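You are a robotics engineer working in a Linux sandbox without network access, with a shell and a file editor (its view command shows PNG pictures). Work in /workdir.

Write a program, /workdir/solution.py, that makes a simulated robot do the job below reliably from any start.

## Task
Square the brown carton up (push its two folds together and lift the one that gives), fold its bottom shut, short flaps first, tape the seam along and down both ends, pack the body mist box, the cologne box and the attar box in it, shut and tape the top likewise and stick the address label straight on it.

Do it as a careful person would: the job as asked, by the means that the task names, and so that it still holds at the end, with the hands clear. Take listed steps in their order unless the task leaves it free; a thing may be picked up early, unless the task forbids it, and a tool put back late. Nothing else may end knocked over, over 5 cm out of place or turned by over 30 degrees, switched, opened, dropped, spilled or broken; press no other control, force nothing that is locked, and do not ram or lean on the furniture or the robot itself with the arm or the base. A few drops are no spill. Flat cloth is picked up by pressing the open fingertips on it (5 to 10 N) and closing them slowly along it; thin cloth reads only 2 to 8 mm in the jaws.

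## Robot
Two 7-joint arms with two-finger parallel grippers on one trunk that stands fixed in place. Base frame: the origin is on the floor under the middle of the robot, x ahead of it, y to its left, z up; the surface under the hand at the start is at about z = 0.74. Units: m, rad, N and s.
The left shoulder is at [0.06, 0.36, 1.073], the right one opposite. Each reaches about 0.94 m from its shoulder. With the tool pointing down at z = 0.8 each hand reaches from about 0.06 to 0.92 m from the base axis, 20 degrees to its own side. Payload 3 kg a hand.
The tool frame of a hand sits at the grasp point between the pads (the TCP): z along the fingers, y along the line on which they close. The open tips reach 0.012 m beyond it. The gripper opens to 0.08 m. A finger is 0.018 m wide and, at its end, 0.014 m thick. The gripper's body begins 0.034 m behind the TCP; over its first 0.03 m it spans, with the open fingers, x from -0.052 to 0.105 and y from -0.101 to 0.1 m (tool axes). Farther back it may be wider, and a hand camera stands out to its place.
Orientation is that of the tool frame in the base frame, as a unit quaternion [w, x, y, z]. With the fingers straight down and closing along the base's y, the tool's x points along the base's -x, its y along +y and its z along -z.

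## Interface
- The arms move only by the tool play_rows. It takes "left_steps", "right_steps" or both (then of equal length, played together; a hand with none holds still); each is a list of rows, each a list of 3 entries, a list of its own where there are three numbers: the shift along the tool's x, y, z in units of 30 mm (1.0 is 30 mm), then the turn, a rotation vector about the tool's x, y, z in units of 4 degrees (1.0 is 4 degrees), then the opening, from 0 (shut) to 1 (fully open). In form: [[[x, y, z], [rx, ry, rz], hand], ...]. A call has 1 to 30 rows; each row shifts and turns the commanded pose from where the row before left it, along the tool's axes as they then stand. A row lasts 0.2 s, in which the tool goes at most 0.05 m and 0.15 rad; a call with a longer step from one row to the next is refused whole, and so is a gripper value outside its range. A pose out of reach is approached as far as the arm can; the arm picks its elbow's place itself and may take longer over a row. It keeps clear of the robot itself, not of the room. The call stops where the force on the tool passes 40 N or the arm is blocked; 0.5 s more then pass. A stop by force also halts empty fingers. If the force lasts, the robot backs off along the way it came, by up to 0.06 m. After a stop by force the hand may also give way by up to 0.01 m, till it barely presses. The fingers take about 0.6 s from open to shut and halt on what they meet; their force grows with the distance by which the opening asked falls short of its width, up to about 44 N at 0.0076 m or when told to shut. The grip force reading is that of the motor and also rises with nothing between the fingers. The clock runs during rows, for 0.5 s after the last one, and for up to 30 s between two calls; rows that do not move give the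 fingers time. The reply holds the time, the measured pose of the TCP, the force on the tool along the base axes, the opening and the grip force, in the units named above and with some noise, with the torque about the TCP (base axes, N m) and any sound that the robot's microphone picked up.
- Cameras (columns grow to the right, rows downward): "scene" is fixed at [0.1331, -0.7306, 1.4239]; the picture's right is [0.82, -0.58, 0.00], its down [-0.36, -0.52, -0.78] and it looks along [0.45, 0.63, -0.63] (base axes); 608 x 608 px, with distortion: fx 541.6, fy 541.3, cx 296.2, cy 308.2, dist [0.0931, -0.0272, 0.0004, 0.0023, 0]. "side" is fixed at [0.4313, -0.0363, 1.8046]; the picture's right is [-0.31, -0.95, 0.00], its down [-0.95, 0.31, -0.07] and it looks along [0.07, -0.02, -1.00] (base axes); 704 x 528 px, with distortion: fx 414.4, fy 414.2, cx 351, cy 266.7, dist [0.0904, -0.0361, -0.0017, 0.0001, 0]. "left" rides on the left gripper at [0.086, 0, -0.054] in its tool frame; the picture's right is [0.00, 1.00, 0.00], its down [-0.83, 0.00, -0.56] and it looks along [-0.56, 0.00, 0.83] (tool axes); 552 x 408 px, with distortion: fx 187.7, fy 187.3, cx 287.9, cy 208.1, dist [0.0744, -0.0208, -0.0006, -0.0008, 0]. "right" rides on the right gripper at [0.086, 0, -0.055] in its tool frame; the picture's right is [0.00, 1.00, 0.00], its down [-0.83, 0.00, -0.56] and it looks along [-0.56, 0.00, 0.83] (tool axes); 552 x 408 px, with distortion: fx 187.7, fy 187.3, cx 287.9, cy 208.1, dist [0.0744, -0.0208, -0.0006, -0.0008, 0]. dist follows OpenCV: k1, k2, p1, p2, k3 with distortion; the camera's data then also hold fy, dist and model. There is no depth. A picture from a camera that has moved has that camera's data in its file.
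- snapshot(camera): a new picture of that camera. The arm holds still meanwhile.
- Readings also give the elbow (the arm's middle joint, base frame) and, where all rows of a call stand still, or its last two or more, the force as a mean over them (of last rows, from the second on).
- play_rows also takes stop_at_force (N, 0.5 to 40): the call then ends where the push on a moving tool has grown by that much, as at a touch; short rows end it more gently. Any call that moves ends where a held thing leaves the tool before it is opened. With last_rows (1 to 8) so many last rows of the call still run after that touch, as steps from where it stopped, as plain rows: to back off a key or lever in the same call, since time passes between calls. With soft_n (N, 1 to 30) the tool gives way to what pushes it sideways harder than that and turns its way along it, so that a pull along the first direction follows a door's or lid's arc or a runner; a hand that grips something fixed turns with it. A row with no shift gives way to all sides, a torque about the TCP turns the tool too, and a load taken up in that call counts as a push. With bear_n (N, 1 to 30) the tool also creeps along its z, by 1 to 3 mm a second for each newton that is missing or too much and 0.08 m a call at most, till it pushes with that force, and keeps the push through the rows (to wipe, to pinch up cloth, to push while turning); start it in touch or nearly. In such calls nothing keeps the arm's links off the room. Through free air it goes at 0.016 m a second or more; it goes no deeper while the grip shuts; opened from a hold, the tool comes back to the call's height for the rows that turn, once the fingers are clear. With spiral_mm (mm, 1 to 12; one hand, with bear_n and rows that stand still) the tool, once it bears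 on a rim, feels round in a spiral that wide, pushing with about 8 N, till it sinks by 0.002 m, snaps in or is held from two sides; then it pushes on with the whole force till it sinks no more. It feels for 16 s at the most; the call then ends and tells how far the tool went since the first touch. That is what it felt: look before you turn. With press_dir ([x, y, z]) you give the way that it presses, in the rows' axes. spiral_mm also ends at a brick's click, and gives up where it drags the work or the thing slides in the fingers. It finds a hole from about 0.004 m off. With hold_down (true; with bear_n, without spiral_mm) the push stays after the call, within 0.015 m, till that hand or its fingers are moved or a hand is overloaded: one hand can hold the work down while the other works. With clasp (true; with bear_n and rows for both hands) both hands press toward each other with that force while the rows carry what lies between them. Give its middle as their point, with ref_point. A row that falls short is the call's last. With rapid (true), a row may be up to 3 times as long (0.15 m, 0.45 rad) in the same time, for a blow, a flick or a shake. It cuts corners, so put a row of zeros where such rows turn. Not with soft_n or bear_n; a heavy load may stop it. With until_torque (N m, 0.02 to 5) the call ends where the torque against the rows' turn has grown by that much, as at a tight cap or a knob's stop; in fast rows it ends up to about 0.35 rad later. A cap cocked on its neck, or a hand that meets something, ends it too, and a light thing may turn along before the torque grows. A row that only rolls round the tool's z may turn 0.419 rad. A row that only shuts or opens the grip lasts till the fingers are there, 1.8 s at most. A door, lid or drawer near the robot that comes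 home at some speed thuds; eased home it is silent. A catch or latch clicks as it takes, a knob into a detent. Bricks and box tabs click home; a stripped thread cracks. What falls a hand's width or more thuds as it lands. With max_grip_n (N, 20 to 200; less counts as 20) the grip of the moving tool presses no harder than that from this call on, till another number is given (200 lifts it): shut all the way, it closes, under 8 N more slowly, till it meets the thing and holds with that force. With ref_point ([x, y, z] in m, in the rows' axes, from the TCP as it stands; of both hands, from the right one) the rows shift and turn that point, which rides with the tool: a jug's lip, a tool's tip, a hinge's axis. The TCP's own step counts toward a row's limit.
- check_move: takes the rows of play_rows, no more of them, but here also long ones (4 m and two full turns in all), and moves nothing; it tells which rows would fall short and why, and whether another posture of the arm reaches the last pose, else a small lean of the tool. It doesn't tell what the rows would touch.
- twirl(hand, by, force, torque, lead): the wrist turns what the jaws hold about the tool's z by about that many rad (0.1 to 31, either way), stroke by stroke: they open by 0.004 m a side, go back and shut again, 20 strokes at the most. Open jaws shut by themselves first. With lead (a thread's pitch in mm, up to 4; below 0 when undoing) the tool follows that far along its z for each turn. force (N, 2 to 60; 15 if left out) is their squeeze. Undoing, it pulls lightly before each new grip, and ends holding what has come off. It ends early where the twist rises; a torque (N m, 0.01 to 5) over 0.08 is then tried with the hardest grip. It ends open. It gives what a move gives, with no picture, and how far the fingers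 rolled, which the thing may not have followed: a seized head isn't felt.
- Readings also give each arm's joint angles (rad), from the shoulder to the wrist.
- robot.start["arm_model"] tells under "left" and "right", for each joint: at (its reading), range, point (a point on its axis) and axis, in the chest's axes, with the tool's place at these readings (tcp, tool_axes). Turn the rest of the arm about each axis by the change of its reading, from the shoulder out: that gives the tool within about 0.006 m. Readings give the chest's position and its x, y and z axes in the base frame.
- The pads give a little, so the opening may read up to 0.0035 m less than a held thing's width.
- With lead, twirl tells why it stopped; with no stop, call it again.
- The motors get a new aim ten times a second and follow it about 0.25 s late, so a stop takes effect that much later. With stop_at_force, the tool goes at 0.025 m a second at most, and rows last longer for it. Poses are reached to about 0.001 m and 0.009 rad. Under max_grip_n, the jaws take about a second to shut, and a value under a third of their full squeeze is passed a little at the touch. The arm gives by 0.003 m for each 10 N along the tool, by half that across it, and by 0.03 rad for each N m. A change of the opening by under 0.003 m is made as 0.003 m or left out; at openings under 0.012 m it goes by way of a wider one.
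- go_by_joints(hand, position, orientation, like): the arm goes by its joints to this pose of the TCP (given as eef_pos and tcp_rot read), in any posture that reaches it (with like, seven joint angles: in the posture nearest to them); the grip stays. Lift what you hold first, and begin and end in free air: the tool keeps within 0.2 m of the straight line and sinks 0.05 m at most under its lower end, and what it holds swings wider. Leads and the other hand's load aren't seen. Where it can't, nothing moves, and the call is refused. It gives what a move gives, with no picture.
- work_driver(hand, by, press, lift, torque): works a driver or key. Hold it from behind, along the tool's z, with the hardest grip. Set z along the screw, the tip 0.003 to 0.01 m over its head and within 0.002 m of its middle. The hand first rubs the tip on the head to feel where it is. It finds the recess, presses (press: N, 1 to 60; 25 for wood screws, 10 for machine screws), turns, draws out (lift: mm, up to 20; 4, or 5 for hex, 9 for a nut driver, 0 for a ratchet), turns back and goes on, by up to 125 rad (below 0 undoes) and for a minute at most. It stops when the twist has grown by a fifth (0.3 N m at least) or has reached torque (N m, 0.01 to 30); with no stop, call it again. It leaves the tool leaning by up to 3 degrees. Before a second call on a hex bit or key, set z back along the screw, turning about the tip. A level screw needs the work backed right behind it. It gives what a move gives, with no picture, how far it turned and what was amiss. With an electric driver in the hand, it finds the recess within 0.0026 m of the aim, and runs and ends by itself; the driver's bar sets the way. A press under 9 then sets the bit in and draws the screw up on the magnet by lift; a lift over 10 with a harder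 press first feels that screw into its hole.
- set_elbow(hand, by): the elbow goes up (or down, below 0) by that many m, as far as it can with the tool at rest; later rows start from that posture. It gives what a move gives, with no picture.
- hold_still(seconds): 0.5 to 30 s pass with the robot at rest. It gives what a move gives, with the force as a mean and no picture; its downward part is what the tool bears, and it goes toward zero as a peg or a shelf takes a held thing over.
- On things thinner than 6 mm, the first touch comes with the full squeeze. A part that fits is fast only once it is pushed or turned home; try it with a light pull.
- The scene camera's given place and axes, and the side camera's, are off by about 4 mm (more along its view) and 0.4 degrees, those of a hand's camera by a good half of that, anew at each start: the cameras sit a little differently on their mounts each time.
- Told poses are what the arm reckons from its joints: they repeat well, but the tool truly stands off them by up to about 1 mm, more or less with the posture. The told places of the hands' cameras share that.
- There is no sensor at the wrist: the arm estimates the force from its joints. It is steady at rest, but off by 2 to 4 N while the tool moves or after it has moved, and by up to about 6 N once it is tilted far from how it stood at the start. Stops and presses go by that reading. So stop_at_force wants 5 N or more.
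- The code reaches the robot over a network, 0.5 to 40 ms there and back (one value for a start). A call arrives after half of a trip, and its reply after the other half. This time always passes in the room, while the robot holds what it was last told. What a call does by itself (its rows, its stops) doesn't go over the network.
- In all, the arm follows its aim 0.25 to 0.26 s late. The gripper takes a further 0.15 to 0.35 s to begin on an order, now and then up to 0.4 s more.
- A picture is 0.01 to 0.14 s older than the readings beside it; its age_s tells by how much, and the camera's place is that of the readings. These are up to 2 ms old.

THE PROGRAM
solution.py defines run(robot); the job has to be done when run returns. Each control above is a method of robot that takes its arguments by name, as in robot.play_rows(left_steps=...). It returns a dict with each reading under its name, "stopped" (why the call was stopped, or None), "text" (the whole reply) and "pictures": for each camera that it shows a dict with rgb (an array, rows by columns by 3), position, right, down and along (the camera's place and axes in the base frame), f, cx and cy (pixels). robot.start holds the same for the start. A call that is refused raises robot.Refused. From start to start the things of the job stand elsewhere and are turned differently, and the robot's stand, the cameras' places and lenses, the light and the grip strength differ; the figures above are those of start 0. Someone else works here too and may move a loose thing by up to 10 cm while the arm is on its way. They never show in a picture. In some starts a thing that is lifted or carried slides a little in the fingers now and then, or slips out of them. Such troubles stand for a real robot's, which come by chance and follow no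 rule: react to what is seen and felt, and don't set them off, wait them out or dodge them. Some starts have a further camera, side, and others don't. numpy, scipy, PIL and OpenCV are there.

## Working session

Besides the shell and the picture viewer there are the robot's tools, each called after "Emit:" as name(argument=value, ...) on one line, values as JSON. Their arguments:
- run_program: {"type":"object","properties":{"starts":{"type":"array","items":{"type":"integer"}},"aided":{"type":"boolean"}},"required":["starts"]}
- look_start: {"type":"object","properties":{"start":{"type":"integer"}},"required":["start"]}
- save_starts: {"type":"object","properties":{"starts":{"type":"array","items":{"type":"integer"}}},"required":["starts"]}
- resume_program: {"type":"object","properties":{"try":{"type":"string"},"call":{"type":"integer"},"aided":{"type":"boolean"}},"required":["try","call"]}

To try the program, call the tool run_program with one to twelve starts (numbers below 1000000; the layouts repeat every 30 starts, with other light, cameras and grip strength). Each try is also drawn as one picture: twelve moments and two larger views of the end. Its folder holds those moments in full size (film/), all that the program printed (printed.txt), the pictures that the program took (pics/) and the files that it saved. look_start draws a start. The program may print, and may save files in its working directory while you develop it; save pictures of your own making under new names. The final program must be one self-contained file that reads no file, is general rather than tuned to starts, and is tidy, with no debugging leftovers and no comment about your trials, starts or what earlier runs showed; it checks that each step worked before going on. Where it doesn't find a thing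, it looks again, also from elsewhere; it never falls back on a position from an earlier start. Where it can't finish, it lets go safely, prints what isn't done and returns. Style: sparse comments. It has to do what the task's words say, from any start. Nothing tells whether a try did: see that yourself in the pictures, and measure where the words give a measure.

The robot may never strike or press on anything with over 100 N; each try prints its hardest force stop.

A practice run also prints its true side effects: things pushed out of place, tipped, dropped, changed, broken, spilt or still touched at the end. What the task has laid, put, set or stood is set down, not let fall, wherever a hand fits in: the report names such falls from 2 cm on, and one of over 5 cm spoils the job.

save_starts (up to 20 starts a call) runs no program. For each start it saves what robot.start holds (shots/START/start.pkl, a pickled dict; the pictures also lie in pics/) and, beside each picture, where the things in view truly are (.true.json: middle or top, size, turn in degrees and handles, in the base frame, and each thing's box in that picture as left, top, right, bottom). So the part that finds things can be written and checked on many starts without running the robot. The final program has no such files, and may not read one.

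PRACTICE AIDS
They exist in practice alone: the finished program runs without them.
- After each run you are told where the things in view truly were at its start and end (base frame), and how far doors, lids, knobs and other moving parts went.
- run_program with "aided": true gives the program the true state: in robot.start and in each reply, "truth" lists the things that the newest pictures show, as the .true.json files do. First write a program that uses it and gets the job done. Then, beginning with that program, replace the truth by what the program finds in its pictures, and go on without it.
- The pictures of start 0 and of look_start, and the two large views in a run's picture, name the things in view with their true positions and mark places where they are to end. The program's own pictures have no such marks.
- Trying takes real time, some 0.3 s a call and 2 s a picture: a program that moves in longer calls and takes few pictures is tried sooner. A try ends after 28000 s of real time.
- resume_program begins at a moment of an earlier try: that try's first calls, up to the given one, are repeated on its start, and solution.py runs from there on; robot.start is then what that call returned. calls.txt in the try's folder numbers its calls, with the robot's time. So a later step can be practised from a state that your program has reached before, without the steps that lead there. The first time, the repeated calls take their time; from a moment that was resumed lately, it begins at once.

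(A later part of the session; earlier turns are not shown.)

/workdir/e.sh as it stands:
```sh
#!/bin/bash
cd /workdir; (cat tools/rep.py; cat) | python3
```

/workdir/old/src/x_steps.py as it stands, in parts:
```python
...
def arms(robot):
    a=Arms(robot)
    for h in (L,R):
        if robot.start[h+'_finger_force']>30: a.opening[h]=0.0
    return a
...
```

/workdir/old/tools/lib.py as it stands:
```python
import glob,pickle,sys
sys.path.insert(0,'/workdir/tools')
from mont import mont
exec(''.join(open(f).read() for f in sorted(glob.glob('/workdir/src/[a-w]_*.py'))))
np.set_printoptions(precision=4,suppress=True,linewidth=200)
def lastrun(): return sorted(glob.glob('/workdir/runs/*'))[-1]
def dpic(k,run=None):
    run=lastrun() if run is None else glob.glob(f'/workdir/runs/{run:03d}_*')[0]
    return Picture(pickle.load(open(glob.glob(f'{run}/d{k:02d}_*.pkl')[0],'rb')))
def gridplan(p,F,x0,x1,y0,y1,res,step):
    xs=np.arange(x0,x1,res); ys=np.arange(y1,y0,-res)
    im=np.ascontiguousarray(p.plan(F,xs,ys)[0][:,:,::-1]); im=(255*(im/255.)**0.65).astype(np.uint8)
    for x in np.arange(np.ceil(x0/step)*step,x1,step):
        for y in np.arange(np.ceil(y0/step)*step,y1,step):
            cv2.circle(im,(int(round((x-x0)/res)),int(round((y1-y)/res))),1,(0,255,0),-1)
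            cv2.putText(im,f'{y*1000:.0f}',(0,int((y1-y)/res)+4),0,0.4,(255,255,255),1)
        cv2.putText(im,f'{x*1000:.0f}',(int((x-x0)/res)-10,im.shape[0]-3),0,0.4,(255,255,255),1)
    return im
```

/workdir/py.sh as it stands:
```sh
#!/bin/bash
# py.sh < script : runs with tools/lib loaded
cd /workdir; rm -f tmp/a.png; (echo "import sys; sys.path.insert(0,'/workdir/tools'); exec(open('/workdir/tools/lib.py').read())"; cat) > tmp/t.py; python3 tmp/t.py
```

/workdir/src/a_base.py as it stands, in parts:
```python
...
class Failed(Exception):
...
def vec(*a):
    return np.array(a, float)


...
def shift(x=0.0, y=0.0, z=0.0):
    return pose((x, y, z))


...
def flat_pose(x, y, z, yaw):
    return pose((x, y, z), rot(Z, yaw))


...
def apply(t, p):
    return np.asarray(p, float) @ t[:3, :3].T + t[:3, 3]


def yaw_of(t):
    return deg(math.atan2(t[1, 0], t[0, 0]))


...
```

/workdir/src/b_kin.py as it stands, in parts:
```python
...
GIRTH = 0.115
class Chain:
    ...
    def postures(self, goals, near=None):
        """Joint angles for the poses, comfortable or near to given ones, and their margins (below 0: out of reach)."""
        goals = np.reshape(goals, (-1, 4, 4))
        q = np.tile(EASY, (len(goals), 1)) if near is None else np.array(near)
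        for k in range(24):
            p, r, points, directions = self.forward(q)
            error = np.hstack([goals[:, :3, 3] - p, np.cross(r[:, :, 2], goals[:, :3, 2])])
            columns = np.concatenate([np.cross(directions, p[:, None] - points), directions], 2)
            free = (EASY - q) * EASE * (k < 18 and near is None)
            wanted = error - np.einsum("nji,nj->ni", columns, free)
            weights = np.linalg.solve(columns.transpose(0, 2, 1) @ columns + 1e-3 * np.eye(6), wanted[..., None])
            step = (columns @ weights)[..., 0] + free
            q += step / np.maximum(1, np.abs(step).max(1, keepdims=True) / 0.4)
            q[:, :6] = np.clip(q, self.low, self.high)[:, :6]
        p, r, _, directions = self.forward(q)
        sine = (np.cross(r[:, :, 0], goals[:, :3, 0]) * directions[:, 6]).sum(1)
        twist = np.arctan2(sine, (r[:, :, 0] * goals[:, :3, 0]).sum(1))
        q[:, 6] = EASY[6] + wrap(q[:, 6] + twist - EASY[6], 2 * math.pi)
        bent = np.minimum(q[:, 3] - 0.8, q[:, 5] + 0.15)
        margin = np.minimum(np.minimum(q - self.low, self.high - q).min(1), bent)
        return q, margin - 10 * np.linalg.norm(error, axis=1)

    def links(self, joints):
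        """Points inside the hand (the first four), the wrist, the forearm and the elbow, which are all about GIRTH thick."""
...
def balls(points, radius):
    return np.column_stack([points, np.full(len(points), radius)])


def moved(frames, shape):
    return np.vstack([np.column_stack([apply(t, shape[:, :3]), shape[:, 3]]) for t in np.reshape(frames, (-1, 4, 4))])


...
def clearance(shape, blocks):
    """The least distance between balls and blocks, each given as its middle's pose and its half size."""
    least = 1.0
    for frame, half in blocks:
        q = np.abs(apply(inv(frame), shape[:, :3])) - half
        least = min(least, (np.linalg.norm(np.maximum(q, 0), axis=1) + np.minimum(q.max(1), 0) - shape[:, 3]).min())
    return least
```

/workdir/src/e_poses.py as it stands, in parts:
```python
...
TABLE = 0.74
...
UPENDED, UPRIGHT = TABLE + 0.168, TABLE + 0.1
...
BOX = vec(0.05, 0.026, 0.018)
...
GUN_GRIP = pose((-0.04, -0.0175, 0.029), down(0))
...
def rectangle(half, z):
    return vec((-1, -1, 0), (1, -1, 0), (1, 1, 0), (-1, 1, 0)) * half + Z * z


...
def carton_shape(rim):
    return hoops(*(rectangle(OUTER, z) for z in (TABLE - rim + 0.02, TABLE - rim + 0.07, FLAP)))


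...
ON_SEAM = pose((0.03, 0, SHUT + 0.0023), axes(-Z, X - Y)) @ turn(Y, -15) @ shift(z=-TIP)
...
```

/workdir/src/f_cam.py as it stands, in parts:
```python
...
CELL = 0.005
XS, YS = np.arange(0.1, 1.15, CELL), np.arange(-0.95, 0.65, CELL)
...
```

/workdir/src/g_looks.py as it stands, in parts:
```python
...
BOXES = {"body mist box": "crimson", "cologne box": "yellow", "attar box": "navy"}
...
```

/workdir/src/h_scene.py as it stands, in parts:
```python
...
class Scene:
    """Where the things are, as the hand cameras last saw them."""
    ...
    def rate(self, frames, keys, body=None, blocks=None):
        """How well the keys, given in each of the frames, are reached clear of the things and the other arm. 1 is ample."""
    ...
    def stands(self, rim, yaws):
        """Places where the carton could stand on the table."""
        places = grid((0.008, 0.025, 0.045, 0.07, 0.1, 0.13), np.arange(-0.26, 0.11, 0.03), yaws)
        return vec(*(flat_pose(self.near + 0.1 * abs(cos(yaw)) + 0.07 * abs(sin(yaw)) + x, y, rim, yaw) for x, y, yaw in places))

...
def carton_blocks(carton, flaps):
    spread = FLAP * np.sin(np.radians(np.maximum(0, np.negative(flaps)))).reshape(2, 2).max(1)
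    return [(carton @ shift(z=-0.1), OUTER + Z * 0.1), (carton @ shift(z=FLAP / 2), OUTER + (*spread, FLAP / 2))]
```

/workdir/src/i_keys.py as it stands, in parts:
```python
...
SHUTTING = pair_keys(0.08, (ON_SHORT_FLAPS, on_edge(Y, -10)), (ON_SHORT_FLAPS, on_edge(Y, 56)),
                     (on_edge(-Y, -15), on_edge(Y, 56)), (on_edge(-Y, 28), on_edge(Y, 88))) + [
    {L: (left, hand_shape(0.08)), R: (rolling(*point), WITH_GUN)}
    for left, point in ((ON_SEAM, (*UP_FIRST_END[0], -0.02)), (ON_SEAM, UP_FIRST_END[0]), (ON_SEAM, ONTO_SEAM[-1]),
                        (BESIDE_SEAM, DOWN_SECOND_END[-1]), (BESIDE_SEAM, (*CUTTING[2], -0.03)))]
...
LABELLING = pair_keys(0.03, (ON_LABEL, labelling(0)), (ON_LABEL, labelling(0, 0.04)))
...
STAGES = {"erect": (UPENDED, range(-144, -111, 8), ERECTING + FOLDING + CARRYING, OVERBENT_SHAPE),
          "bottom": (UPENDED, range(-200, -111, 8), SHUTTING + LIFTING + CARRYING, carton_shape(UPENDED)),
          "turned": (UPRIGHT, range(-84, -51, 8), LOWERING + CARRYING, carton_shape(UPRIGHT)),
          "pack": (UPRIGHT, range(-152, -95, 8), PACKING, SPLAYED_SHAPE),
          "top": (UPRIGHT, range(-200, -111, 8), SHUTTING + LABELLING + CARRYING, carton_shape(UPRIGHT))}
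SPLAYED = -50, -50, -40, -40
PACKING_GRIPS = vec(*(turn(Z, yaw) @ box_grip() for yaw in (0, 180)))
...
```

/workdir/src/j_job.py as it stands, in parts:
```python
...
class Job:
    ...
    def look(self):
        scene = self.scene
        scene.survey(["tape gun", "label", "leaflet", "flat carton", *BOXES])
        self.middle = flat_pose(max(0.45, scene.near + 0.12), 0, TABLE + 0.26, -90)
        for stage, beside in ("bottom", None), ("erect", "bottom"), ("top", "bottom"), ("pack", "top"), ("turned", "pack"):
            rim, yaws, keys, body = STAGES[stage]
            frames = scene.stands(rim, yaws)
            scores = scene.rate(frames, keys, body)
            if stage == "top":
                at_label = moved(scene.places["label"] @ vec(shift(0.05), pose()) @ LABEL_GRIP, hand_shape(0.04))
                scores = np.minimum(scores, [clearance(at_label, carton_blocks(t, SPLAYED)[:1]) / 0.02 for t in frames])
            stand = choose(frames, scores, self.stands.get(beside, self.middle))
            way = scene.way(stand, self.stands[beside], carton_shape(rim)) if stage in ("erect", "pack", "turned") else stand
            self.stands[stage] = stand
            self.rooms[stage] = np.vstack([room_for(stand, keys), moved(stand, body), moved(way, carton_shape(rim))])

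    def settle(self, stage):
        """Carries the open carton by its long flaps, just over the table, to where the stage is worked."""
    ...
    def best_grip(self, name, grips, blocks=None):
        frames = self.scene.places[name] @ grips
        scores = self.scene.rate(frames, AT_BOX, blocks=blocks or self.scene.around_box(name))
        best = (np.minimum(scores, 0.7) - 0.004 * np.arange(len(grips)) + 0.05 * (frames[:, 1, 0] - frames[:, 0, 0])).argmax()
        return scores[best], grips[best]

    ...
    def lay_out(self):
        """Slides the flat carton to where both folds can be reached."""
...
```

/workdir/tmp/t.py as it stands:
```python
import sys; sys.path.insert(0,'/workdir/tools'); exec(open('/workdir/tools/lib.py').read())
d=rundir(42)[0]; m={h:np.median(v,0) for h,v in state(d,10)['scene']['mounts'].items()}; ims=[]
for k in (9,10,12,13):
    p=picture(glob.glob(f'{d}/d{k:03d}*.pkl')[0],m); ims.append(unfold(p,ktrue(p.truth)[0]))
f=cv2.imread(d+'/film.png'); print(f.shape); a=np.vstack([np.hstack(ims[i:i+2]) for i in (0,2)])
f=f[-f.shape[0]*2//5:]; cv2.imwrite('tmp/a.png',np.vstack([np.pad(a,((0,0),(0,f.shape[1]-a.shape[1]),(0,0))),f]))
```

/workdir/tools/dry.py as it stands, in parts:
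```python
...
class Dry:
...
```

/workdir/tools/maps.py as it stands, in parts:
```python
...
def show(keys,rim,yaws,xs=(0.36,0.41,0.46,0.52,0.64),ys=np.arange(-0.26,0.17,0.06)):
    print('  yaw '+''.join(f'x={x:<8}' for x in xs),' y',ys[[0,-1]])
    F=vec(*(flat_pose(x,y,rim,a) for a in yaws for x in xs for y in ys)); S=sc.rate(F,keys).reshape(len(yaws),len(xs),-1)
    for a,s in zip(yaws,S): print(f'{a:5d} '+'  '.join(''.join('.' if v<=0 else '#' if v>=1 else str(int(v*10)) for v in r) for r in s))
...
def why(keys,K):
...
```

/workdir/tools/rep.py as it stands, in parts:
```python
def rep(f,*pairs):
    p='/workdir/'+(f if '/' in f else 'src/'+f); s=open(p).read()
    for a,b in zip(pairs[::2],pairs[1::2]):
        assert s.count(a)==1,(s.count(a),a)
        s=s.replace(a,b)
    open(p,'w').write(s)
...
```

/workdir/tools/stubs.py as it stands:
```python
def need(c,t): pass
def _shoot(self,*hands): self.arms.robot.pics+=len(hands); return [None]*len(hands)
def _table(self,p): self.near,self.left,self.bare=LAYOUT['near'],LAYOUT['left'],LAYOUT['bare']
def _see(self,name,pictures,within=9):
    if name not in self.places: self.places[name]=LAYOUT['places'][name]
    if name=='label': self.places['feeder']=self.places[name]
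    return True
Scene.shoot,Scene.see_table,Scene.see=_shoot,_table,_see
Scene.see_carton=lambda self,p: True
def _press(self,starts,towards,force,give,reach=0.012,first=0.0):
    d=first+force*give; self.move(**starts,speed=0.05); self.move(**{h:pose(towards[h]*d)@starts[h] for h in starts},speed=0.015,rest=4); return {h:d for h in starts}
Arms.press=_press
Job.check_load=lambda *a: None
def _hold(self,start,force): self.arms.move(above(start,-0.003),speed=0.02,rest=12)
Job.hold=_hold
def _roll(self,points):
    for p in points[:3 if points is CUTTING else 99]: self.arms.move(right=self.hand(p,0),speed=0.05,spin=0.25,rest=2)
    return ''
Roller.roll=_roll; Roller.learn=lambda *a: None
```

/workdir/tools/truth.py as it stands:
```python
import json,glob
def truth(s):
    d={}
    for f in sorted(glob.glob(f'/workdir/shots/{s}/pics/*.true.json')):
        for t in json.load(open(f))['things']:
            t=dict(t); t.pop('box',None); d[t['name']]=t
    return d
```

View /workdir/tmp/a.png

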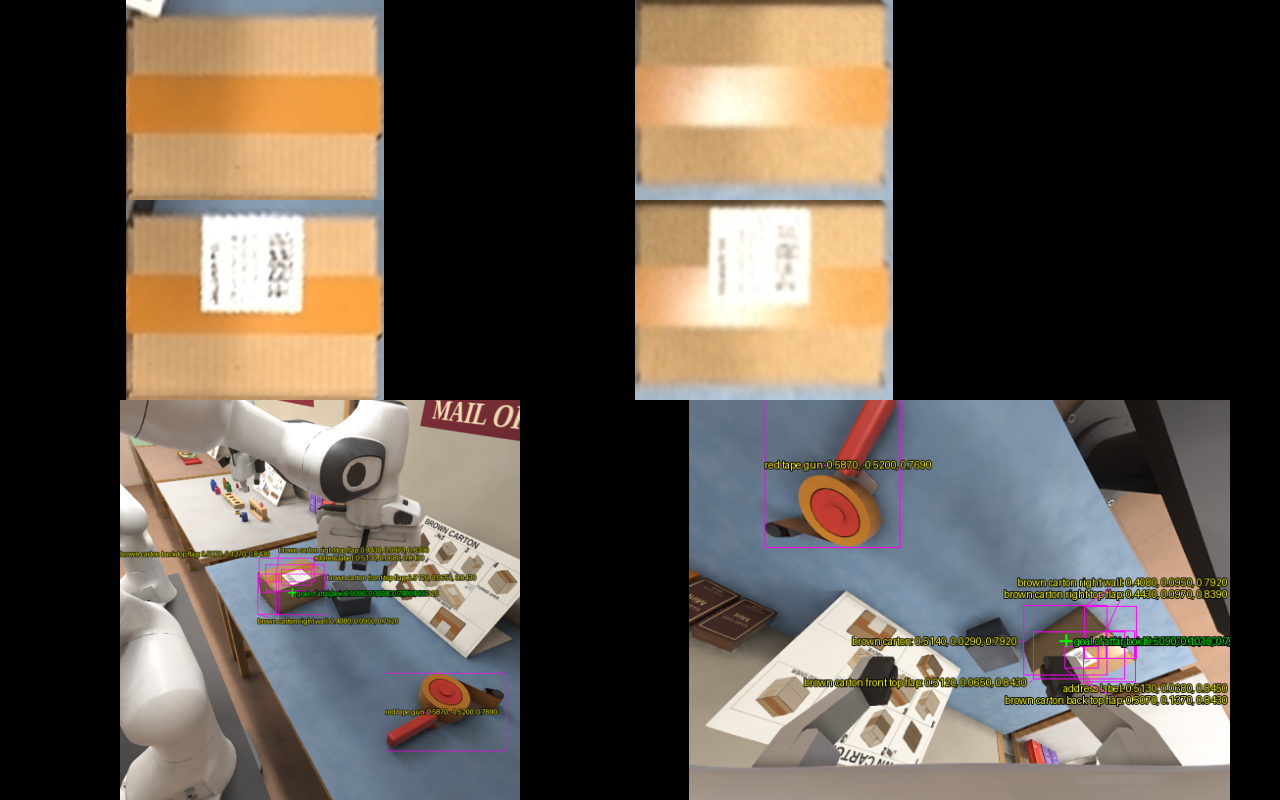

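```bash
cd /workdir; cat tools/maps.py; ./py.sh <<'E'
LY=pickle.load(open('tmp/layouts.pkl','rb'))
f=lambda t:f'({t[0,3]:.2f},{t[1,3]:.2f},{yaw_of(t):.0f})'
for n,l in sorted(LY.items()): print(n,round(l['near'],2),round(l['left'],2),*[k[:3]+f(l['places'][k]) for k in ('label','leaflet','tape gun','flat carton')])
E
```

```text
exec(open('/workdir/tools/lib.py').read())
class Rb: start=pickle.load(open('/workdir/shots/0/start.pkl','rb'))
sc=Scene(Arms(Rb))
def show(keys,rim,yaws,xs=(0.36,0.41,0.46,0.52,0.64),ys=np.arange(-0.26,0.17,0.06)):
    print('  yaw '+''.join(f'x={x:<8}' for x in xs),' y',ys[[0,-1]])
    F=vec(*(flat_pose(x,y,rim,a) for a in yaws for x in xs for y in ys)); S=sc.rate(F,keys).reshape(len(yaws),len(xs),-1)
    for a,s in zip(yaws,S): print(f'{a:5d} '+'  '.join(''.join('.' if v<=0 else '#' if v>=1 else str(int(v*10)) for v in r) for r in s))
if __name__=='__main__':
    for st in sys.argv[1:]:
        print(st); rim,keys,_=STAGES[st]; show(keys,rim,{'erect':range(-156,-90,12),'turned':range(-108,-30,12),'pack':range(-156,-50,12)}.get(st,range(-204,-100,12)))
def why(keys,K):
    for i,key in enumerate(keys):
        out=[]; lk=[]
        for h,(t,_) in key.items():
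            c=sc.arms.chains[h]; q,m=c.postures(K@t); mm=np.minimum(q-c.low,c.high-q)[0]; lk.append(c.links(q)[0])
            if m[0]<0.25: out.append(f'{h[0]}.q{mm.argmin()+1}={q[0,mm.argmin()]:.2f}({m[0]:.2f})')
        if len(lk)==2:
            d=np.linalg.norm(lk[0][:,None]-lk[1][None],axis=2); d[:4,:4]=1
            if d.min()-GIRTH<0.025: out.append(f'apart{tuple(map(int,np.unravel_index(d.argmin(),d.shape)))}={(d.min()-GIRTH)*1000:.0f}')
        if out: print(f' [{i}]',*out,end='')
    print()
0 0.27 0.44 lab(0.64,-0.09,-77) lea(0.92,-0.25,-97) tap(0.47,-0.48,13) fla(0.51,-0.21,-76)
1 0.27 0.4 lab(0.62,0.01,-113) lea(0.93,-0.33,-82) tap(0.59,-0.63,-15) fla(0.47,-0.29,-35)
2 0.23 0.44 lab(0.59,-0.01,-90) lea(0.84,-0.33,-90) tap(0.45,-0.56,10) fla(0.40,-0.26,-108)
3 0.22 0.43 lab(0.59,-0.01,-90) lea(0.84,-0.33,-90) tap(0.45,-0.56,10) fla(0.40,-0.21,-90)
4 0.27 0.44 lab(0.61,0.03,-112) lea(0.93,-0.26,-89) tap(0.61,-0.58,23) fla(0.50,-0.28,-82)
5 0.23 0.54 lab(0.56,0.06,-76) lea(0.80,-0.12,-89) tap(0.51,-0.43,4) fla(0.41,-0.12,-93)
6 0.32 0.34 lab(0.69,-0.11,-90) lea(0.94,-0.43,-90) tap(0.55,-0.66,10) fla(0.49,-0.31,-90)
7 0.23 0.39 lab(0.60,-0.04,-88) lea(0.84,-0.32,-94) tap(0.55,-0.64,15) fla(0.40,-0.29,-66)
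8 0.33 0.49 lab(0.69,0.04,-90) lea(0.94,-0.28,-90) tap(0.55,-0.51,10) fla(0.49,-0.16,-90)
9 0.37 0.39 lab(0.79,-0.08,-78) lea(1.01,-0.39,-94) tap(0.65,-0.62,28) fla(0.56,-0.24,-148)
10 0.22 0.39 lab(0.64,-0.06,-102) lea(0.88,-0.36,-95) tap(0.53,-0.57,-10) fla(0.43,-0.23,-75)
11 0.28 0.49 lab(0.64,0.04,-90) lea(0.89,-0.28,-90) tap(0.50,-0.51,10) fla(0.41,-0.19,-95)
12 0.22 0.49 lab(0.56,-0.08,-84) lea(0.80,-0.26,-89) tap(0.49,-0.50,-6) fla(0.36,-0.19,-92)
13 0.27 0.49 lab(0.62,-0.05,-107) lea(0.92,-0.24,-95) tap(0.59,-0.52,-2) fla(0.44,-0.18,-93)
14 0.22 0.48 lab(0.62,0.12,-64) lea(0.81,-0.25,-79) tap(0.45,-0.48,13) fla(0.47,-0.15,-96)
15 0.22 0.49 lab(0.60,-0.00,-88) lea(0.88,-0.30,-93) tap(0.49,-0.46,19) fla(0.39,-0.20,-108)
16 0.33 0.39 lab(0.65,-0.13,-113) lea(0.96,-0.27,-93) tap(0.58,-0.62,9) fla(0.46,-0.21,-70)
17 0.23 0.44 lab(0.57,-0.13,-72) lea(0.88,-0.21,-87) tap(0.43,-0.55,22) fla(0.45,-0.30,-77)
18 0.22 0.54 lab(0.59,0.00,-86) lea(0.75,-0.32,-83) tap(0.46,-0.49,0) fla(0.47,-0.22,-85)
19 0.22 0.44 lab(0.55,0.03,-105) lea(0.85,-0.34,-102) tap(0.49,-0.52,23) fla(0.42,-0.23,-92)
```

```bash
cd /workdir && python3 - <<'E'
import sys; sys.argv=['x']
exec(open('tools/maps.py').read().split("if __name__")[0]); exec("def why"+open('tools/maps.py').read().split("def why")[1])
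ys=np.arange(-0.32,0.25,0.04); xs=(0.34,0.38,0.42,0.46,0.52,0.64)
for nm,keys in (('fold',SHUTTING[:4]),('tape',SHUTTING[4:]),('label',LABELLING)):
    print(nm); show(keys,UPRIGHT,range(-208,-95,16),xs,ys)
for K in ((0.40,0.14,-168),(0.44,0.18,-176),(0.38,0.06,-160),(0.38,-0.1,-128),(0.37,-0.2,-120)): print(K,end=''); why(SHUTTING+LABELLING,flat_pose(*K[:2],UPRIGHT,K[2]))
E
```

```text
fold
  yaw x=0.34    x=0.38    x=0.42    x=0.46    x=0.52    x=0.64      y [-0.32  0.24]
 -208 ........3......  0......26......  420.01368......  8654568#.......  .#######.01....  ....#97530..0..
 -192 0......0477....  543211357#8..1.  99866679##9023.  ###########554.  .##########951.  ...4######85323
 -176 22334446631....  6578999##754443  98#########9998  ##############8  3#############8  ...8###########
 -160 ....569940.....  ....57##741....  ....68###854223  ...069#####8778  10.47##########  ...###########2
 -144 ...............  ...............  .......68851...  .......68#96422  .......79#####9  .......6###6...
 -128 63.............  85.............  #74............  ##62...........  5#.............  ...............
 -112 .0.31630.......  020.320........  6420.0.........  9642...........  2#7530.........  ...............
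  -96 ...............  ...............  ...............  531............  .6421..........  ...............
tape
  yaw x=0.34    x=0.38    x=0.42    x=0.46    x=0.52    x=0.64      y [-0.32  0.24]
 -208 ...............  ...............  ...............  ...............  ...............  ...8#9631......
 -192 ...............  ...............  ...............  ........0......  ......03764210.  ...12220.......
 -176 ...............  ..........23320  .........046654  ........037777.  964211135882...  ...............
 -160 ...........2...  ..........141..  .........1472..  31....22354....  .4310.2........  ...............
 -144 0..............  0........46....  2......153.....  00.............  ...............  ...............
 -128 #852...........  ##840..........  ##9............  ...............  ...............  ...............
 -112 .31............  8631...........  4321...........  ...............  ...............  ...............
  -96 ...............  0..............  .0.............  ...............  ...............  ...............
label
  yaw x=0.34    x=0.38    x=0.42    x=0.46    x=0.52    x=0.64      y [-0.32  0.24]
 -208 ...............  2.......0......  630....142.....  974333458630...  4###99####8520.  ...4#########..
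 -192 631.....0368531  #7532112469#975  ##9765568#####9  ###############  ###############  ..0############
 -176 ##86555568#9642  #####889#####86  ###############  ###############  ###############  ..8############
 -160 ###9631.479#742  ####753258###86  ####975469#####  #####9778######  ###############  ..#############
 -144 #####80...36963  #####720..46997  #####7410.579##  #####8532158###  ######875569###  .19########83..
 -128 ########9......  ########8......  #######90...468  #######820..468  #######8531106.  ...............
 -112 ########9......  ##########.....  ##########97...  ##########86...  479##9851......  ...............
  -96 ###98765432....  ######987653...  #########92....  9#####95.......  ...............  ...............
(0.4, 0.14, -168) [0] l.q4=2.79(0.25) [1] l.q4=2.79(0.25) [2] l.q4=2.94(0.09) [3] l.q4=2.87(0.17) [4] l.q4=2.93(0.10) [5] l.q4=2.93(0.10) [6] l.q4=2.93(0.10) [7] l.q4=2.83(0.21) r.q4=2.80(0.24) [8] l.q4=2.83(0.21) r.q4=2.82(0.22)
(0.44, 0.18, -176) [4] l.q4=2.85(0.19) [5] l.q4=2.85(0.19) [6] l.q4=2.85(0.19)
(0.38, 0.06, -160) [2] l.q4=2.97(0.07) [3] l.q4=2.81(0.23) [7] r.q4=3.01(0.02) [8] r.q4=3.04(-0.10) [9] l.q4=2.60(0.23) [10] l.q4=2.60(0.23)
(0.38, -0.1, -128) [2] l.q6=-0.58(-1.16) [3] l.q6=-0.33(-0.18) [7] l.q6=-0.50(-0.35) [8] l.q6=-0.50(-0.35)
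(0.37, -0.2, -120) [2] l.q6=-0.09(0.06) [3] l.q7=1.90(0.18) [4] l.q7=1.89(0.19) [5] l.q7=1.89(0.19) [6] l.q7=1.89(0.19) [7] l.q7=2.01(0.06) [8] l.q7=2.01(0.06)
```

```bash
cd /workdir && ./e.sh <<'E'
rep('b_kin.py','margin = np.minimum(np.minimum(q - self.low, self.high - q).min(1), bent)','margin = np.minimum((np.minimum(q - self.low, self.high - q) * (1, 1, 1, 1.6, 1, 1, 1)).min(1), bent)')
rep('h_scene.py','np.arange(-0.26, 0.11, 0.03), yaws)','np.arange(-0.29, min(0.26, self.left - 0.13), 0.03), yaws)')
rep('j_job.py','''moved(way, carton_shape(rim))])
''','''moved(way, carton_shape(rim))])
        del self.rooms["top"]
''')
E
sed -i 's/def _roll(self,points):/def _roll(self,points,twist=0):/' tools/stubs.py; time OMP_NUM_THREADS=1 python3 tools/dry.py 1 4 5 6 7 14 19 12 2>&1 | grep -v "rear~" | cut -c1-150 | awk '/^==/{n=0} n++<9'
```

```text
== 1 near 0.27 t=1182 calls=636 pics=72 jumps=45 cpu=64 b(0.42,0.04,-144)0.8 e(0.42,0.04,-144)1.0 t(0.43,0.10,-160)0.9 p(0.49,0.13,-136)1.0 t(0.48,0.1
  1.lay_out:238<erect r.wrist~neck=-15 l.neck~wrist=-15
  1.lay_out:239<erect l.neck~wrist=-12 r.wrist~neck=-12
  1.lay_out:241<erect l.neck~wrist=-9 r.wrist~neck=-9
  1.withdraw:271<erect r.q4=0.00
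  3.fold_long:315<shut l.q4=0.00
  3.tape:345<shut l.q4=0.04
  4.turn_over:365 r.q4=0.03
  8.hover:170<take_box l.q4=0.02
== 4 near 0.27 t=706 calls=336 pics=45 jumps=24 cpu=26 b(0.42,0.04,-144)0.8 e(0.42,0.04,-136)1.0 t(0.47,0.16,-176)0.8 p(0.49,0.13,-136)1.0 t(0.45,0.10
  3.fold_long:315<shut l.q4=0.00
  3.tape:345<shut l.q4=0.04
  4.turn_over:365 r.q4=0.03
== 5 near 0.23 t=721 calls=345 pics=45 jumps=27 cpu=21 b(0.36,-0.17,-120)0.7 e(0.38,0.04,-120)1.0 t(0.43,0.22,-176)0.8 p(0.48,0.19,-144)0.6 t(0.41,0.0
  1.withdraw:271<erect l.q4=0.02
  4.withdraw:271<turn_over r.q4=0.00
  5.splay:383 l.wrist~neck=3 r.neck~wrist=3
== 6 near 0.32 t=690 calls=331 pics=45 jumps=20 cpu=23 b(0.47,-0.02,-152)0.9 e(0.47,-0.02,-144)1.0 t(0.52,0.01,-176)1.0 p(0.51,0.01,-152)1.0 t(0.50,0.
  4.turn_over:365 r.q4=0.02
== 7 near 0.23 t=723 calls=342 pics=45 jumps=24 cpu=27 b(0.38,-0.29,-120)1.0 e(0.43,-0.05,-112)1.0 t(0.44,0.07,-160)0.9 p(0.48,0.07,-144)1.0 t(0.44,0.
  1.withdraw:271<erect l.q4=0.00
  3.touch<tape:340 r.fore~fore=7
  10.tape:354<shut r.q4=0.03
  10.put:205<tape r.q4=0.02
== 14 near 0.22 t=717 calls=340 pics=45 jumps=23 cpu=31 b(0.38,-0.23,-120)0.8 e(0.44,-0.02,-136)1.0 t(0.43,-0.26,-120)0.4 p(0.44,0.07,-136)0.6 t(0.44,
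  3.take:185<tape r.wrist~body=4
  3.take:186<tape r.wrist~body=5
  3.take:189<tape r.wrist~body=4
  3.touch<tape:340 r.wrist~body=5
  10.take:185<tape r.wrist~body=-14
  10.take:186<tape r.wrist~body=-14
  10.take:189<tape r.wrist~body=-3
  10.touch<tape:340 r.fore~fore=-9 r.GUN~wrist=1
== 19 near 0.22 t=727 calls=341 pics=45 jumps=23 cpu=27 b(0.38,-0.29,-120)0.9 e(0.38,0.04,-120)1.0 t(0.40,-0.29,-120)0.6 p(0.47,0.16,-144)0.7 t(0.40,0
  1.withdraw:271<erect l.q4=0.01
  3.take:185<tape r.wrist~body=1
  3.take:186<tape r.wrist~body=1
  3.take:189<tape r.wrist~body=3
  3.touch<tape:340 r.wrist~body=6
  4.withdraw:271<turn_over r.q4=0.00
  5.splay:383 l.wrist~neck=7 r.neck~wrist=7
  10.settle:142<shut r.q4=0.02
== 12 near 0.22 t=708 calls=343 pics=45 jumps=25 cpu=22 b(0.44,0.04,-152)0.7 e(0.44,0.04,-144)1.0 t(0.46,0.07,-168)1.0 p(0.47,0.07,-144)1.0 t(0.43,0.0
  10.put:205<tape r.q4=0.00
real	2m7.054s
user	4m4.122s
sys	0m0.318s
```

```bash
cd /workdir && cat tools/dry.py | cut -c1-260
```

```text
# kinematic dry run of the whole job: python3 tools/dry.py [-v] layouts...
import re,sys; sys.path.insert(0,'/workdir/tools'); exec(open('/workdir/tools/lib.py').read())
def _grid(xs,ys,zs): return np.array(np.meshgrid(xs,ys,zs)).reshape(3,-1).T
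def _sph(p,r): p=np.atleast_2d(p); return np.column_stack([p,np.full(len(p),r)])
_HAND={'body':np.vstack([_sph(_grid([-.01,.01],np.linspace(-.09,.09,19),[-.044]),.01),_sph(_grid([-.004,.004],np.linspace(-.081,.081,11),[-.06,-.075,-.09]),.02)]),
 'rear':_sph(_grid([-.03,-.046],[-.016,0,.016],[-.051,-.063,-.076]),.006),
 'cam':np.vstack([_sph((.096,0,-.068),.02)]),
 'neck':np.vstack([_sph(np.linspace((0,0,-.14),(0,0,-.215),5),.047),_sph([(-.042,.042,-.128),(-.042,-.042,-.128)],.026)])}
_GUN=np.vstack([_sph(np.linspace((-.14,-.0175,.029),(-.03,-.0175,.029),8),.015),
  _sph(np.array([(.0365+.045*math.cos(t),.0075+.045*math.sin(t),z) for t in np.linspace(0,6.28,20) for z in (.01,.029,.048)]),.01),
  _sph(np.array([(x,-.0505,z) for x in (.1363,.12,.1,.08,.06,.04,0.02) for z in (.01,.029,.048)]),.01),_sph([(.13,-.026,z) for z in (.002,.029,.056)],.002)])
def fwd(c,q):
    turns=Rotation.from_rotvec(c.axes*(q-c.at)[:,None]).as_matrix(); r,p=np.eye(3),np.zeros(3); P,D=np.empty((7,3)),np.empty((7,3))
    for i in range(7):
        P[i],D[i]=r@c.points[i]+p,r@c.axes[i]; r=r@turns[i]; p=P[i]-r@c.points[i]
    return pose(p,r)@c.tool,P,D
def follow(c,goal,q,steps=40):
    q=np.array(q,float)
    for k in range(steps):
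        t,P,D=fwd(c,q); e=np.append(goal[:3,3]-t[:3,3],t[:3,:3]@turn_between(t,goal))
        if np.linalg.norm(e)<3e-4: return q
        J=np.vstack([np.cross(D,t[:3,3]-P).T,D.T]); st=J.T@np.linalg.solve(J@J.T+1e-5*np.eye(6),e)
        stuck=((q<=c.low)&(st<0))|((q>=c.high)&(st>0))
        if stuck.any(): J=J*~stuck; st=J.T@np.linalg.solve(J@J.T+1e-5*np.eye(6),e)
        q=np.clip(q+st/max(1,np.abs(st).max()/0.3),c.low,c.high)
class Dry:
    class Refused(Exception): pass
    def __init__(s,n):
        st=pickle.load(open(f'/workdir/shots/{n}/start.pkl','rb')); s.st=st
        s.ch={h:Chain(st['arm_model'][h],vec(*st['chest position'])) for h in (L,R)}
        s.q={h:np.array(st[h+'_joint angles']) for h in (L,R)}; s.w={h:st[h+'_grip_width'] for h in (L,R)}
        s.T={h:pose(st[h+'_eef_pos'],Rotation.from_quat(np.roll(st[h+'_tcp_rot'],-1)).as_matrix()) for h in (L,R)}
        s.n=0; s.clock=0; s.worst={}; s.job=None; s.pics=0; s.jumps=0
        s.start=dict(st); s.start.update(s.reply())
    def tag(s):
        f=sys._getframe(); out=[]
        while f:
            o=f.f_locals.get('self')
            if isinstance(o,(Job,Roller,Scene)) and f.f_code.co_name not in('attempt',): out.append(f.f_code.co_name+(':'+str(f.f_lineno-J0) if isinstance(o,Job) and not any(':' in x for x in out) else ''))
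            f=f.f_back
        return f'{s.step}.'+'<'.join(out[:2])
    def boxes(s):
        sc=s.job.scene; out={'pole':[(shift(-0.168,0,1.3),vec(.03,.03,.6))],'table':[(shift(sc.near+.8,0,.64),vec(.8,1,.1))]}
        for n,p in sc.places.items():
            if n in BULK and not(n=='tape gun' and R in s.job.loads): out[n.split()[0]]=[(p@m,h) for m,h in BULK[n]]
        if sc.carton is not None and s.step!=4:
            K=sc.carton; b=[]
            for o,a in zip(SIDES,sc.flaps):
                F=K@pose(on_flap(o,0,0),axes(Z,o)); w=0.17-abs(o@INNER)
                b+=[(F@shift(0.002,0,-0.085),vec(.002,w,.085))]
                if not s.flaps_move: b+=[(F@turn(Y,-a)@shift(0.002,0,0.035),vec(.002,w,.035))]
            out['K']=b
        return out
    def parts(s,h):
        t,p,ax=fwd(s.ch[h],s.q[h]); T=s.T[h]; mv=lambda S,T=T: np.column_stack([apply(T,S[:,:3]),S[:,3]])
        out={k:mv(v) for k,v in _HAND.items()}; y=s.w[h]/2+.007
        out['finger']=mv(_sph(_grid([-.002,.002],[-y,y],[.005,-.005,-.015,-.025]),.007))
        e=p[4]+ax[4]*np.dot(p[3]-p[4],ax[4])
        out['wrist']=np.vstack([_sph([p[5],p[5]+.06*ax[5],p[5]-.06*ax[5]],.055)])
        out['fore']=np.vstack([_sph(np.linspace(e,p[5],8),.06),_sph([p[3]+.05*ax[3],p[3]-.05*ax[3]],.065)])
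        out['base']=np.vstack([_sph(np.linspace(p[1],p[2],6),.065),_sph([p[1]+.06*ax[1],p[1]-.06*ax[1]],.065),_sph(np.linspace(p[1],p[1]-.33*Z,7),.07)])
        if h==R and R in s.job.loads: out['GUN']=mv(_GUN,T@inv(GUN_GRIP))
        return out
    def check(s,w,moving,boxes):
        P={h:s.parts(h) for h in (L,R)}
        def note(k,d):
            if d<w.get(k,9): w[k]=d
        for h in moving:
            m=np.minimum(s.q[h]-s.ch[h].low,s.ch[h].high-s.q[h]); note(f'{h[0]}.q{m.argmin()+1}',m.min()/5)
            names=np.concatenate([[k]*len(S) for k,S in P[h].items() if k!='base']); A=np.vstack([S for k,S in P[h].items() if k!='base'])
            for b,bl in boxes.items():
                for F,half in bl:
                    q=np.abs(apply(inv(F),A[:,:3]))-half; d=np.linalg.norm(np.maximum(q,0),axis=1)+np.minimum(q.max(1),0)-A[:,3]
                    if b in s.touch: d[names=='finger']=1
                    if b in s.touch and b in('table','K'): d[names=='GUN']=1
                    note(f'{h[0]}.{names[d.argmin()]}-{b}',d.min()+0.004)
            o=P[L if h==R else R]; n2=np.concatenate([[k]*len(S) for k,S in o.items()]); B=np.vstack(list(o.values()))
            d=cdist(A[:,:3],B[:,:3])-A[:,3:]-B[:,3]; i,j=np.unravel_index(d.argmin(),d.shape); note(f'{h[0]}.{names[i]}~{n2[j]}',d[i,j])
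            B=P[h]['base']; d=(cdist(A[:,:3],B[:,:3])-A[:,3:]-B[:,3]).min(1); d[names=='fore']=1; note(f'{h[0]}.{names[d.argmin()]}-own',d.min())
    def reply(s,stopped=None):
        r={'clock':round(s.clock,1),'stopped':stopped,'text':'','pictures':{}}
        for h in (L,R):
            r.update({h+'_eef_pos':s.T[h][:3,3].round(5).tolist(),h+'_tcp_rot':np.roll(Rotation.from_matrix(s.T[h][:3,:3]).as_quat(),1).tolist(),h+'_wrist_force':[0,0,0],h+'_grip_width':s.w[h],h+'_joint angles':s.q[h].tolist()})
        return r
    def play_rows(s,**kw):
        hs=[h for h in (L,R) if h+'_steps' in kw]; w={}; n=len(kw[hs[0]+'_steps']); acc=0; tag=s.tag()
        s.flaps_move=any(k in tag for k in('fold_','splay:','hold'))and 'measure' not in tag
        s.touch={'table','K','flat'} if not any(k in tag for k in('measure','hover','survey')) else set()
        if 'take' in tag or 'put' in tag: s.touch|={'tape','body','cologne','attar'}
        if 'stick' in tag: s.touch|={'feeder'}
        boxes=s.boxes()
        if tag.split('.')[1].startswith('settle'): boxes.pop('K')
        for i in range(n):
            for h in hs:
                r=kw[h+'_steps'][i]; T=s.T[h]@pose(np.array(r[0])*0.03,Rotation.from_rotvec(np.radians(np.array(r[1])*4)).as_matrix()); s.w[h]=r[2]*0.08
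                g=gap(T,s.T[h]); acc+=g[0]+g[1]*0.2
                if g[0]>0.05 or g[1]>0.15: w['TOOLONG']=-1
                q=follow(s.ch[h],T,s.q[h]); s.T[h]=T
                if q is None: w[h[0]+'.REACH']=-1
                else: s.q[h]=q
            if os.environ.get('TR') and re.search(os.environ['TR'],tag) and (i%int(os.environ.get('EV',4))==0 or i==n-1): print(tag,i,*[f'{h[0]} {s.T[h][:3,3].round(2)} {s.q[h].round(2)}'+(f' easy {s.ch[h].postures(s.T[h])[0][0].round(1)}' if os.environ.get('E
            if acc>0.02 or i==n-1: s.check(w,hs,boxes); acc=0
        s.clock+=0.2*n+0.5; s.n+=1
        for k,d in w.items():
            if d<0.008: s.worst.setdefault(tag,{})[k]=min(d,s.worst.get(tag,{}).get(k,9))
        return s.reply()
    def go_by_joints(s,hand,position,orientation,like):
        q=follow(s.ch[hand],s.T[hand],like)
        if q is None: raise s.Refused()
        d=gap(fwd(s.ch[hand],(q+s.q[hand])/2)[0],s.T[hand])[0]
        if d>0.025: s.worst.setdefault(s.tag(),{})[hand[0]+'.JUMP']=-d
        s.q[hand]=q; s.n+=1; s.jumps+=1; s.clock+=1.7; return s.reply()
    def hold_still(s,seconds): s.clock+=seconds; s.n+=1; return s.reply()
from scipy.spatial.distance import cdist
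J0=sum(len(open(f).read().split('\n'))-1 for f in sorted(glob.glob('/workdir/src/[a-i]_*.py')))
exec(open('/workdir/tools/stubs.py').read())
LAY=pickle.load(open('/workdir/tmp/layouts.pkl','rb'))
fmt=lambda K:f'({K[0,3]:.2f},{K[1,3]:.2f},{wrap(yaw_of(K)+130)-130:.0f})'
def dry(n,upto=99):
    global LAYOUT
    LAYOUT=LAY[n]; d=Dry(n); job=Job(d); d.job=job; t=time.time(); out=[]
    for d.step,(name,step) in enumerate(job.steps()[:upto]):
        try: step()
        except Failed as e: out.append(f'  FAILED {name} {e}'); break
    out.insert(0,f'== {n} near {job.scene.near:.2f} t={d.clock:.0f} calls={d.n} pics={d.pics} jumps={d.jumps} cpu={time.time()-t:.0f} '+' '.join(k[0]+fmt(v)+f'{job.scene.rate(v,*STAGES[k][2:])[0]:.1f}' for k,v in job.stands.items()))
    for tag,w in d.worst.items(): out.append('  '+tag+' '+' '.join(f'{k}={v*5:.2f}' if '.q' in k else k if v==-1 else f'{k}={v*1000:.0f}' for k,v in sorted(w.items(),key=lambda e:e[1])[:3]))
    return '\n'.join(out)
if __name__=='__main__':
    import multiprocessing as mp
    a=[int(x) for x in sys.argv[1:]] or sorted(LAY); up=int(os.environ.get('UPTO',99))
    with mp.Pool(2) as p:
        for r in p.starmap(dry,[(n,up) for n in a],1): print(r)
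```

```bash
cd /workdir && ./e.sh <<'E'
rep('b_kin.py','(1, 1, 1, 1.6, 1, 1, 1)','(1, 1, 1, 1.3, 1, 1, 1)')
rep('j_job.py','''            if stage == "top":
''','''            if stage in ("bottom", "top"):
                chain = self.arms.chains[R]
                at_gun = balls(chain.links(chain.postures(scene.places["tape gun"] @ GUN_GRIP)[0])[0], GIRTH / 2)
                scores = np.minimum(scores, [clearance(at_gun, [(t @ ON_SEAM, (0.06, 0.1, 0.25))]) / 0.03 for t in frames])
            if stage == "top":
''')
E
cat > tools/plan.py <<'E'
import sys; args=sys.argv[1:]
exec(open('/workdir/tools/dry.py').read().split("if __name__")[0])
ims=[]
for n in map(int,args):
    LAYOUT=LAY[n]; d=Dry(n); job=Job(d); d.job=job; d.step=0; job.look(); sc=job.scene
    im=np.zeros((len(XS),len(YS),3),np.uint8); im[sc.bare]=(90,70,50); S=3; im=cv2.resize(im,None,fx=S,fy=S,interpolation=0)
    px=lambda p:(int((p[1]-YS[0])/CELL*S),int((p[0]-XS[0])/CELL*S))
    def blocks(bl,c):
        for F,h in bl: cv2.polylines(im,[np.int32([px(p) for p in apply(F,rectangle(vec(*h),0))])],True,c)
    blocks(sc.blocks(),(255,255,255))
    _p=Scene.parking; cnt=[0]
    def park(self,*a):
        t=_p(self,*a); cnt[0]+=1; blocks([(t,BOX)],(0,255,255)); cv2.putText(im,str(cnt[0])+a[0][0],px(t[:3,3]),0,.4,(255,255,255))
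        if cnt[0]>5: raise Failed()
        return t
    Scene.parking=park
    try: job.lay_out()
    except Failed: pass
    Scene.parking=_p
    for (k,r),c in zip(job.rooms.items(),((0,0,255),(0,255,0),(255,0,255),(255,255,0),(0,140,255))):
        for b in r[r[:,2]-r[:,3]<TABLE+0.06]: cv2.circle(im,px(b),int(b[3]/CELL*S),c,1)
    ims.append(im[::-1,::-1][90:,:-150]); print(n,cnt,*[k[0]+fmt(v)+f'{sc.rate(v,*STAGES[k][2:])[0]:.1f}' for k,v in job.stands.items()])
    later=carton_blocks(job.stands["pack"], SPLAYED); room=np.vstack(list(job.rooms.values()))
    for name in BOXES: print('  ',fmt(sc.places[name]),round(clearance(room, [(sc.places[name] @ shift(z=BOX[2]), BOX)]),3),round(job.best_grip(name, PACKING_GRIPS, sc.blocks(name, "flat carton") + later)[0],2))
cv2.imwrite('/workdir/tmp/a.png',np.hstack(ims))
E
OMP_NUM_THREADS=1 python3 tools/plan.py 1 14
```

```text
1 [6] b(0.44,0.01,-144)0.7 e(0.43,0.01,-128)1.0 t(0.43,0.10,-160)0.8 p(0.52,0.13,-136)1.0 t(0.48,0.13,-84)1.0
   (0.73,0.25,-90) 0.046 1.0
   (0.76,0.13,-180) 0.064 0.48
   (0.36,0.16,-207) -0.016 -1.0
14 [4] b(0.44,-0.02,-144)0.6 e(0.44,0.01,-144)1.0 t(0.42,0.25,-176)0.6 p(0.47,0.25,-152)0.5 t(0.46,0.10,-60)1.0
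   (0.73,0.31,-90) 0.078 1.0
   (0.82,0.40,-45) 0.111 1.0
   (0.85,0.25,-180) 0.155 0.88
```

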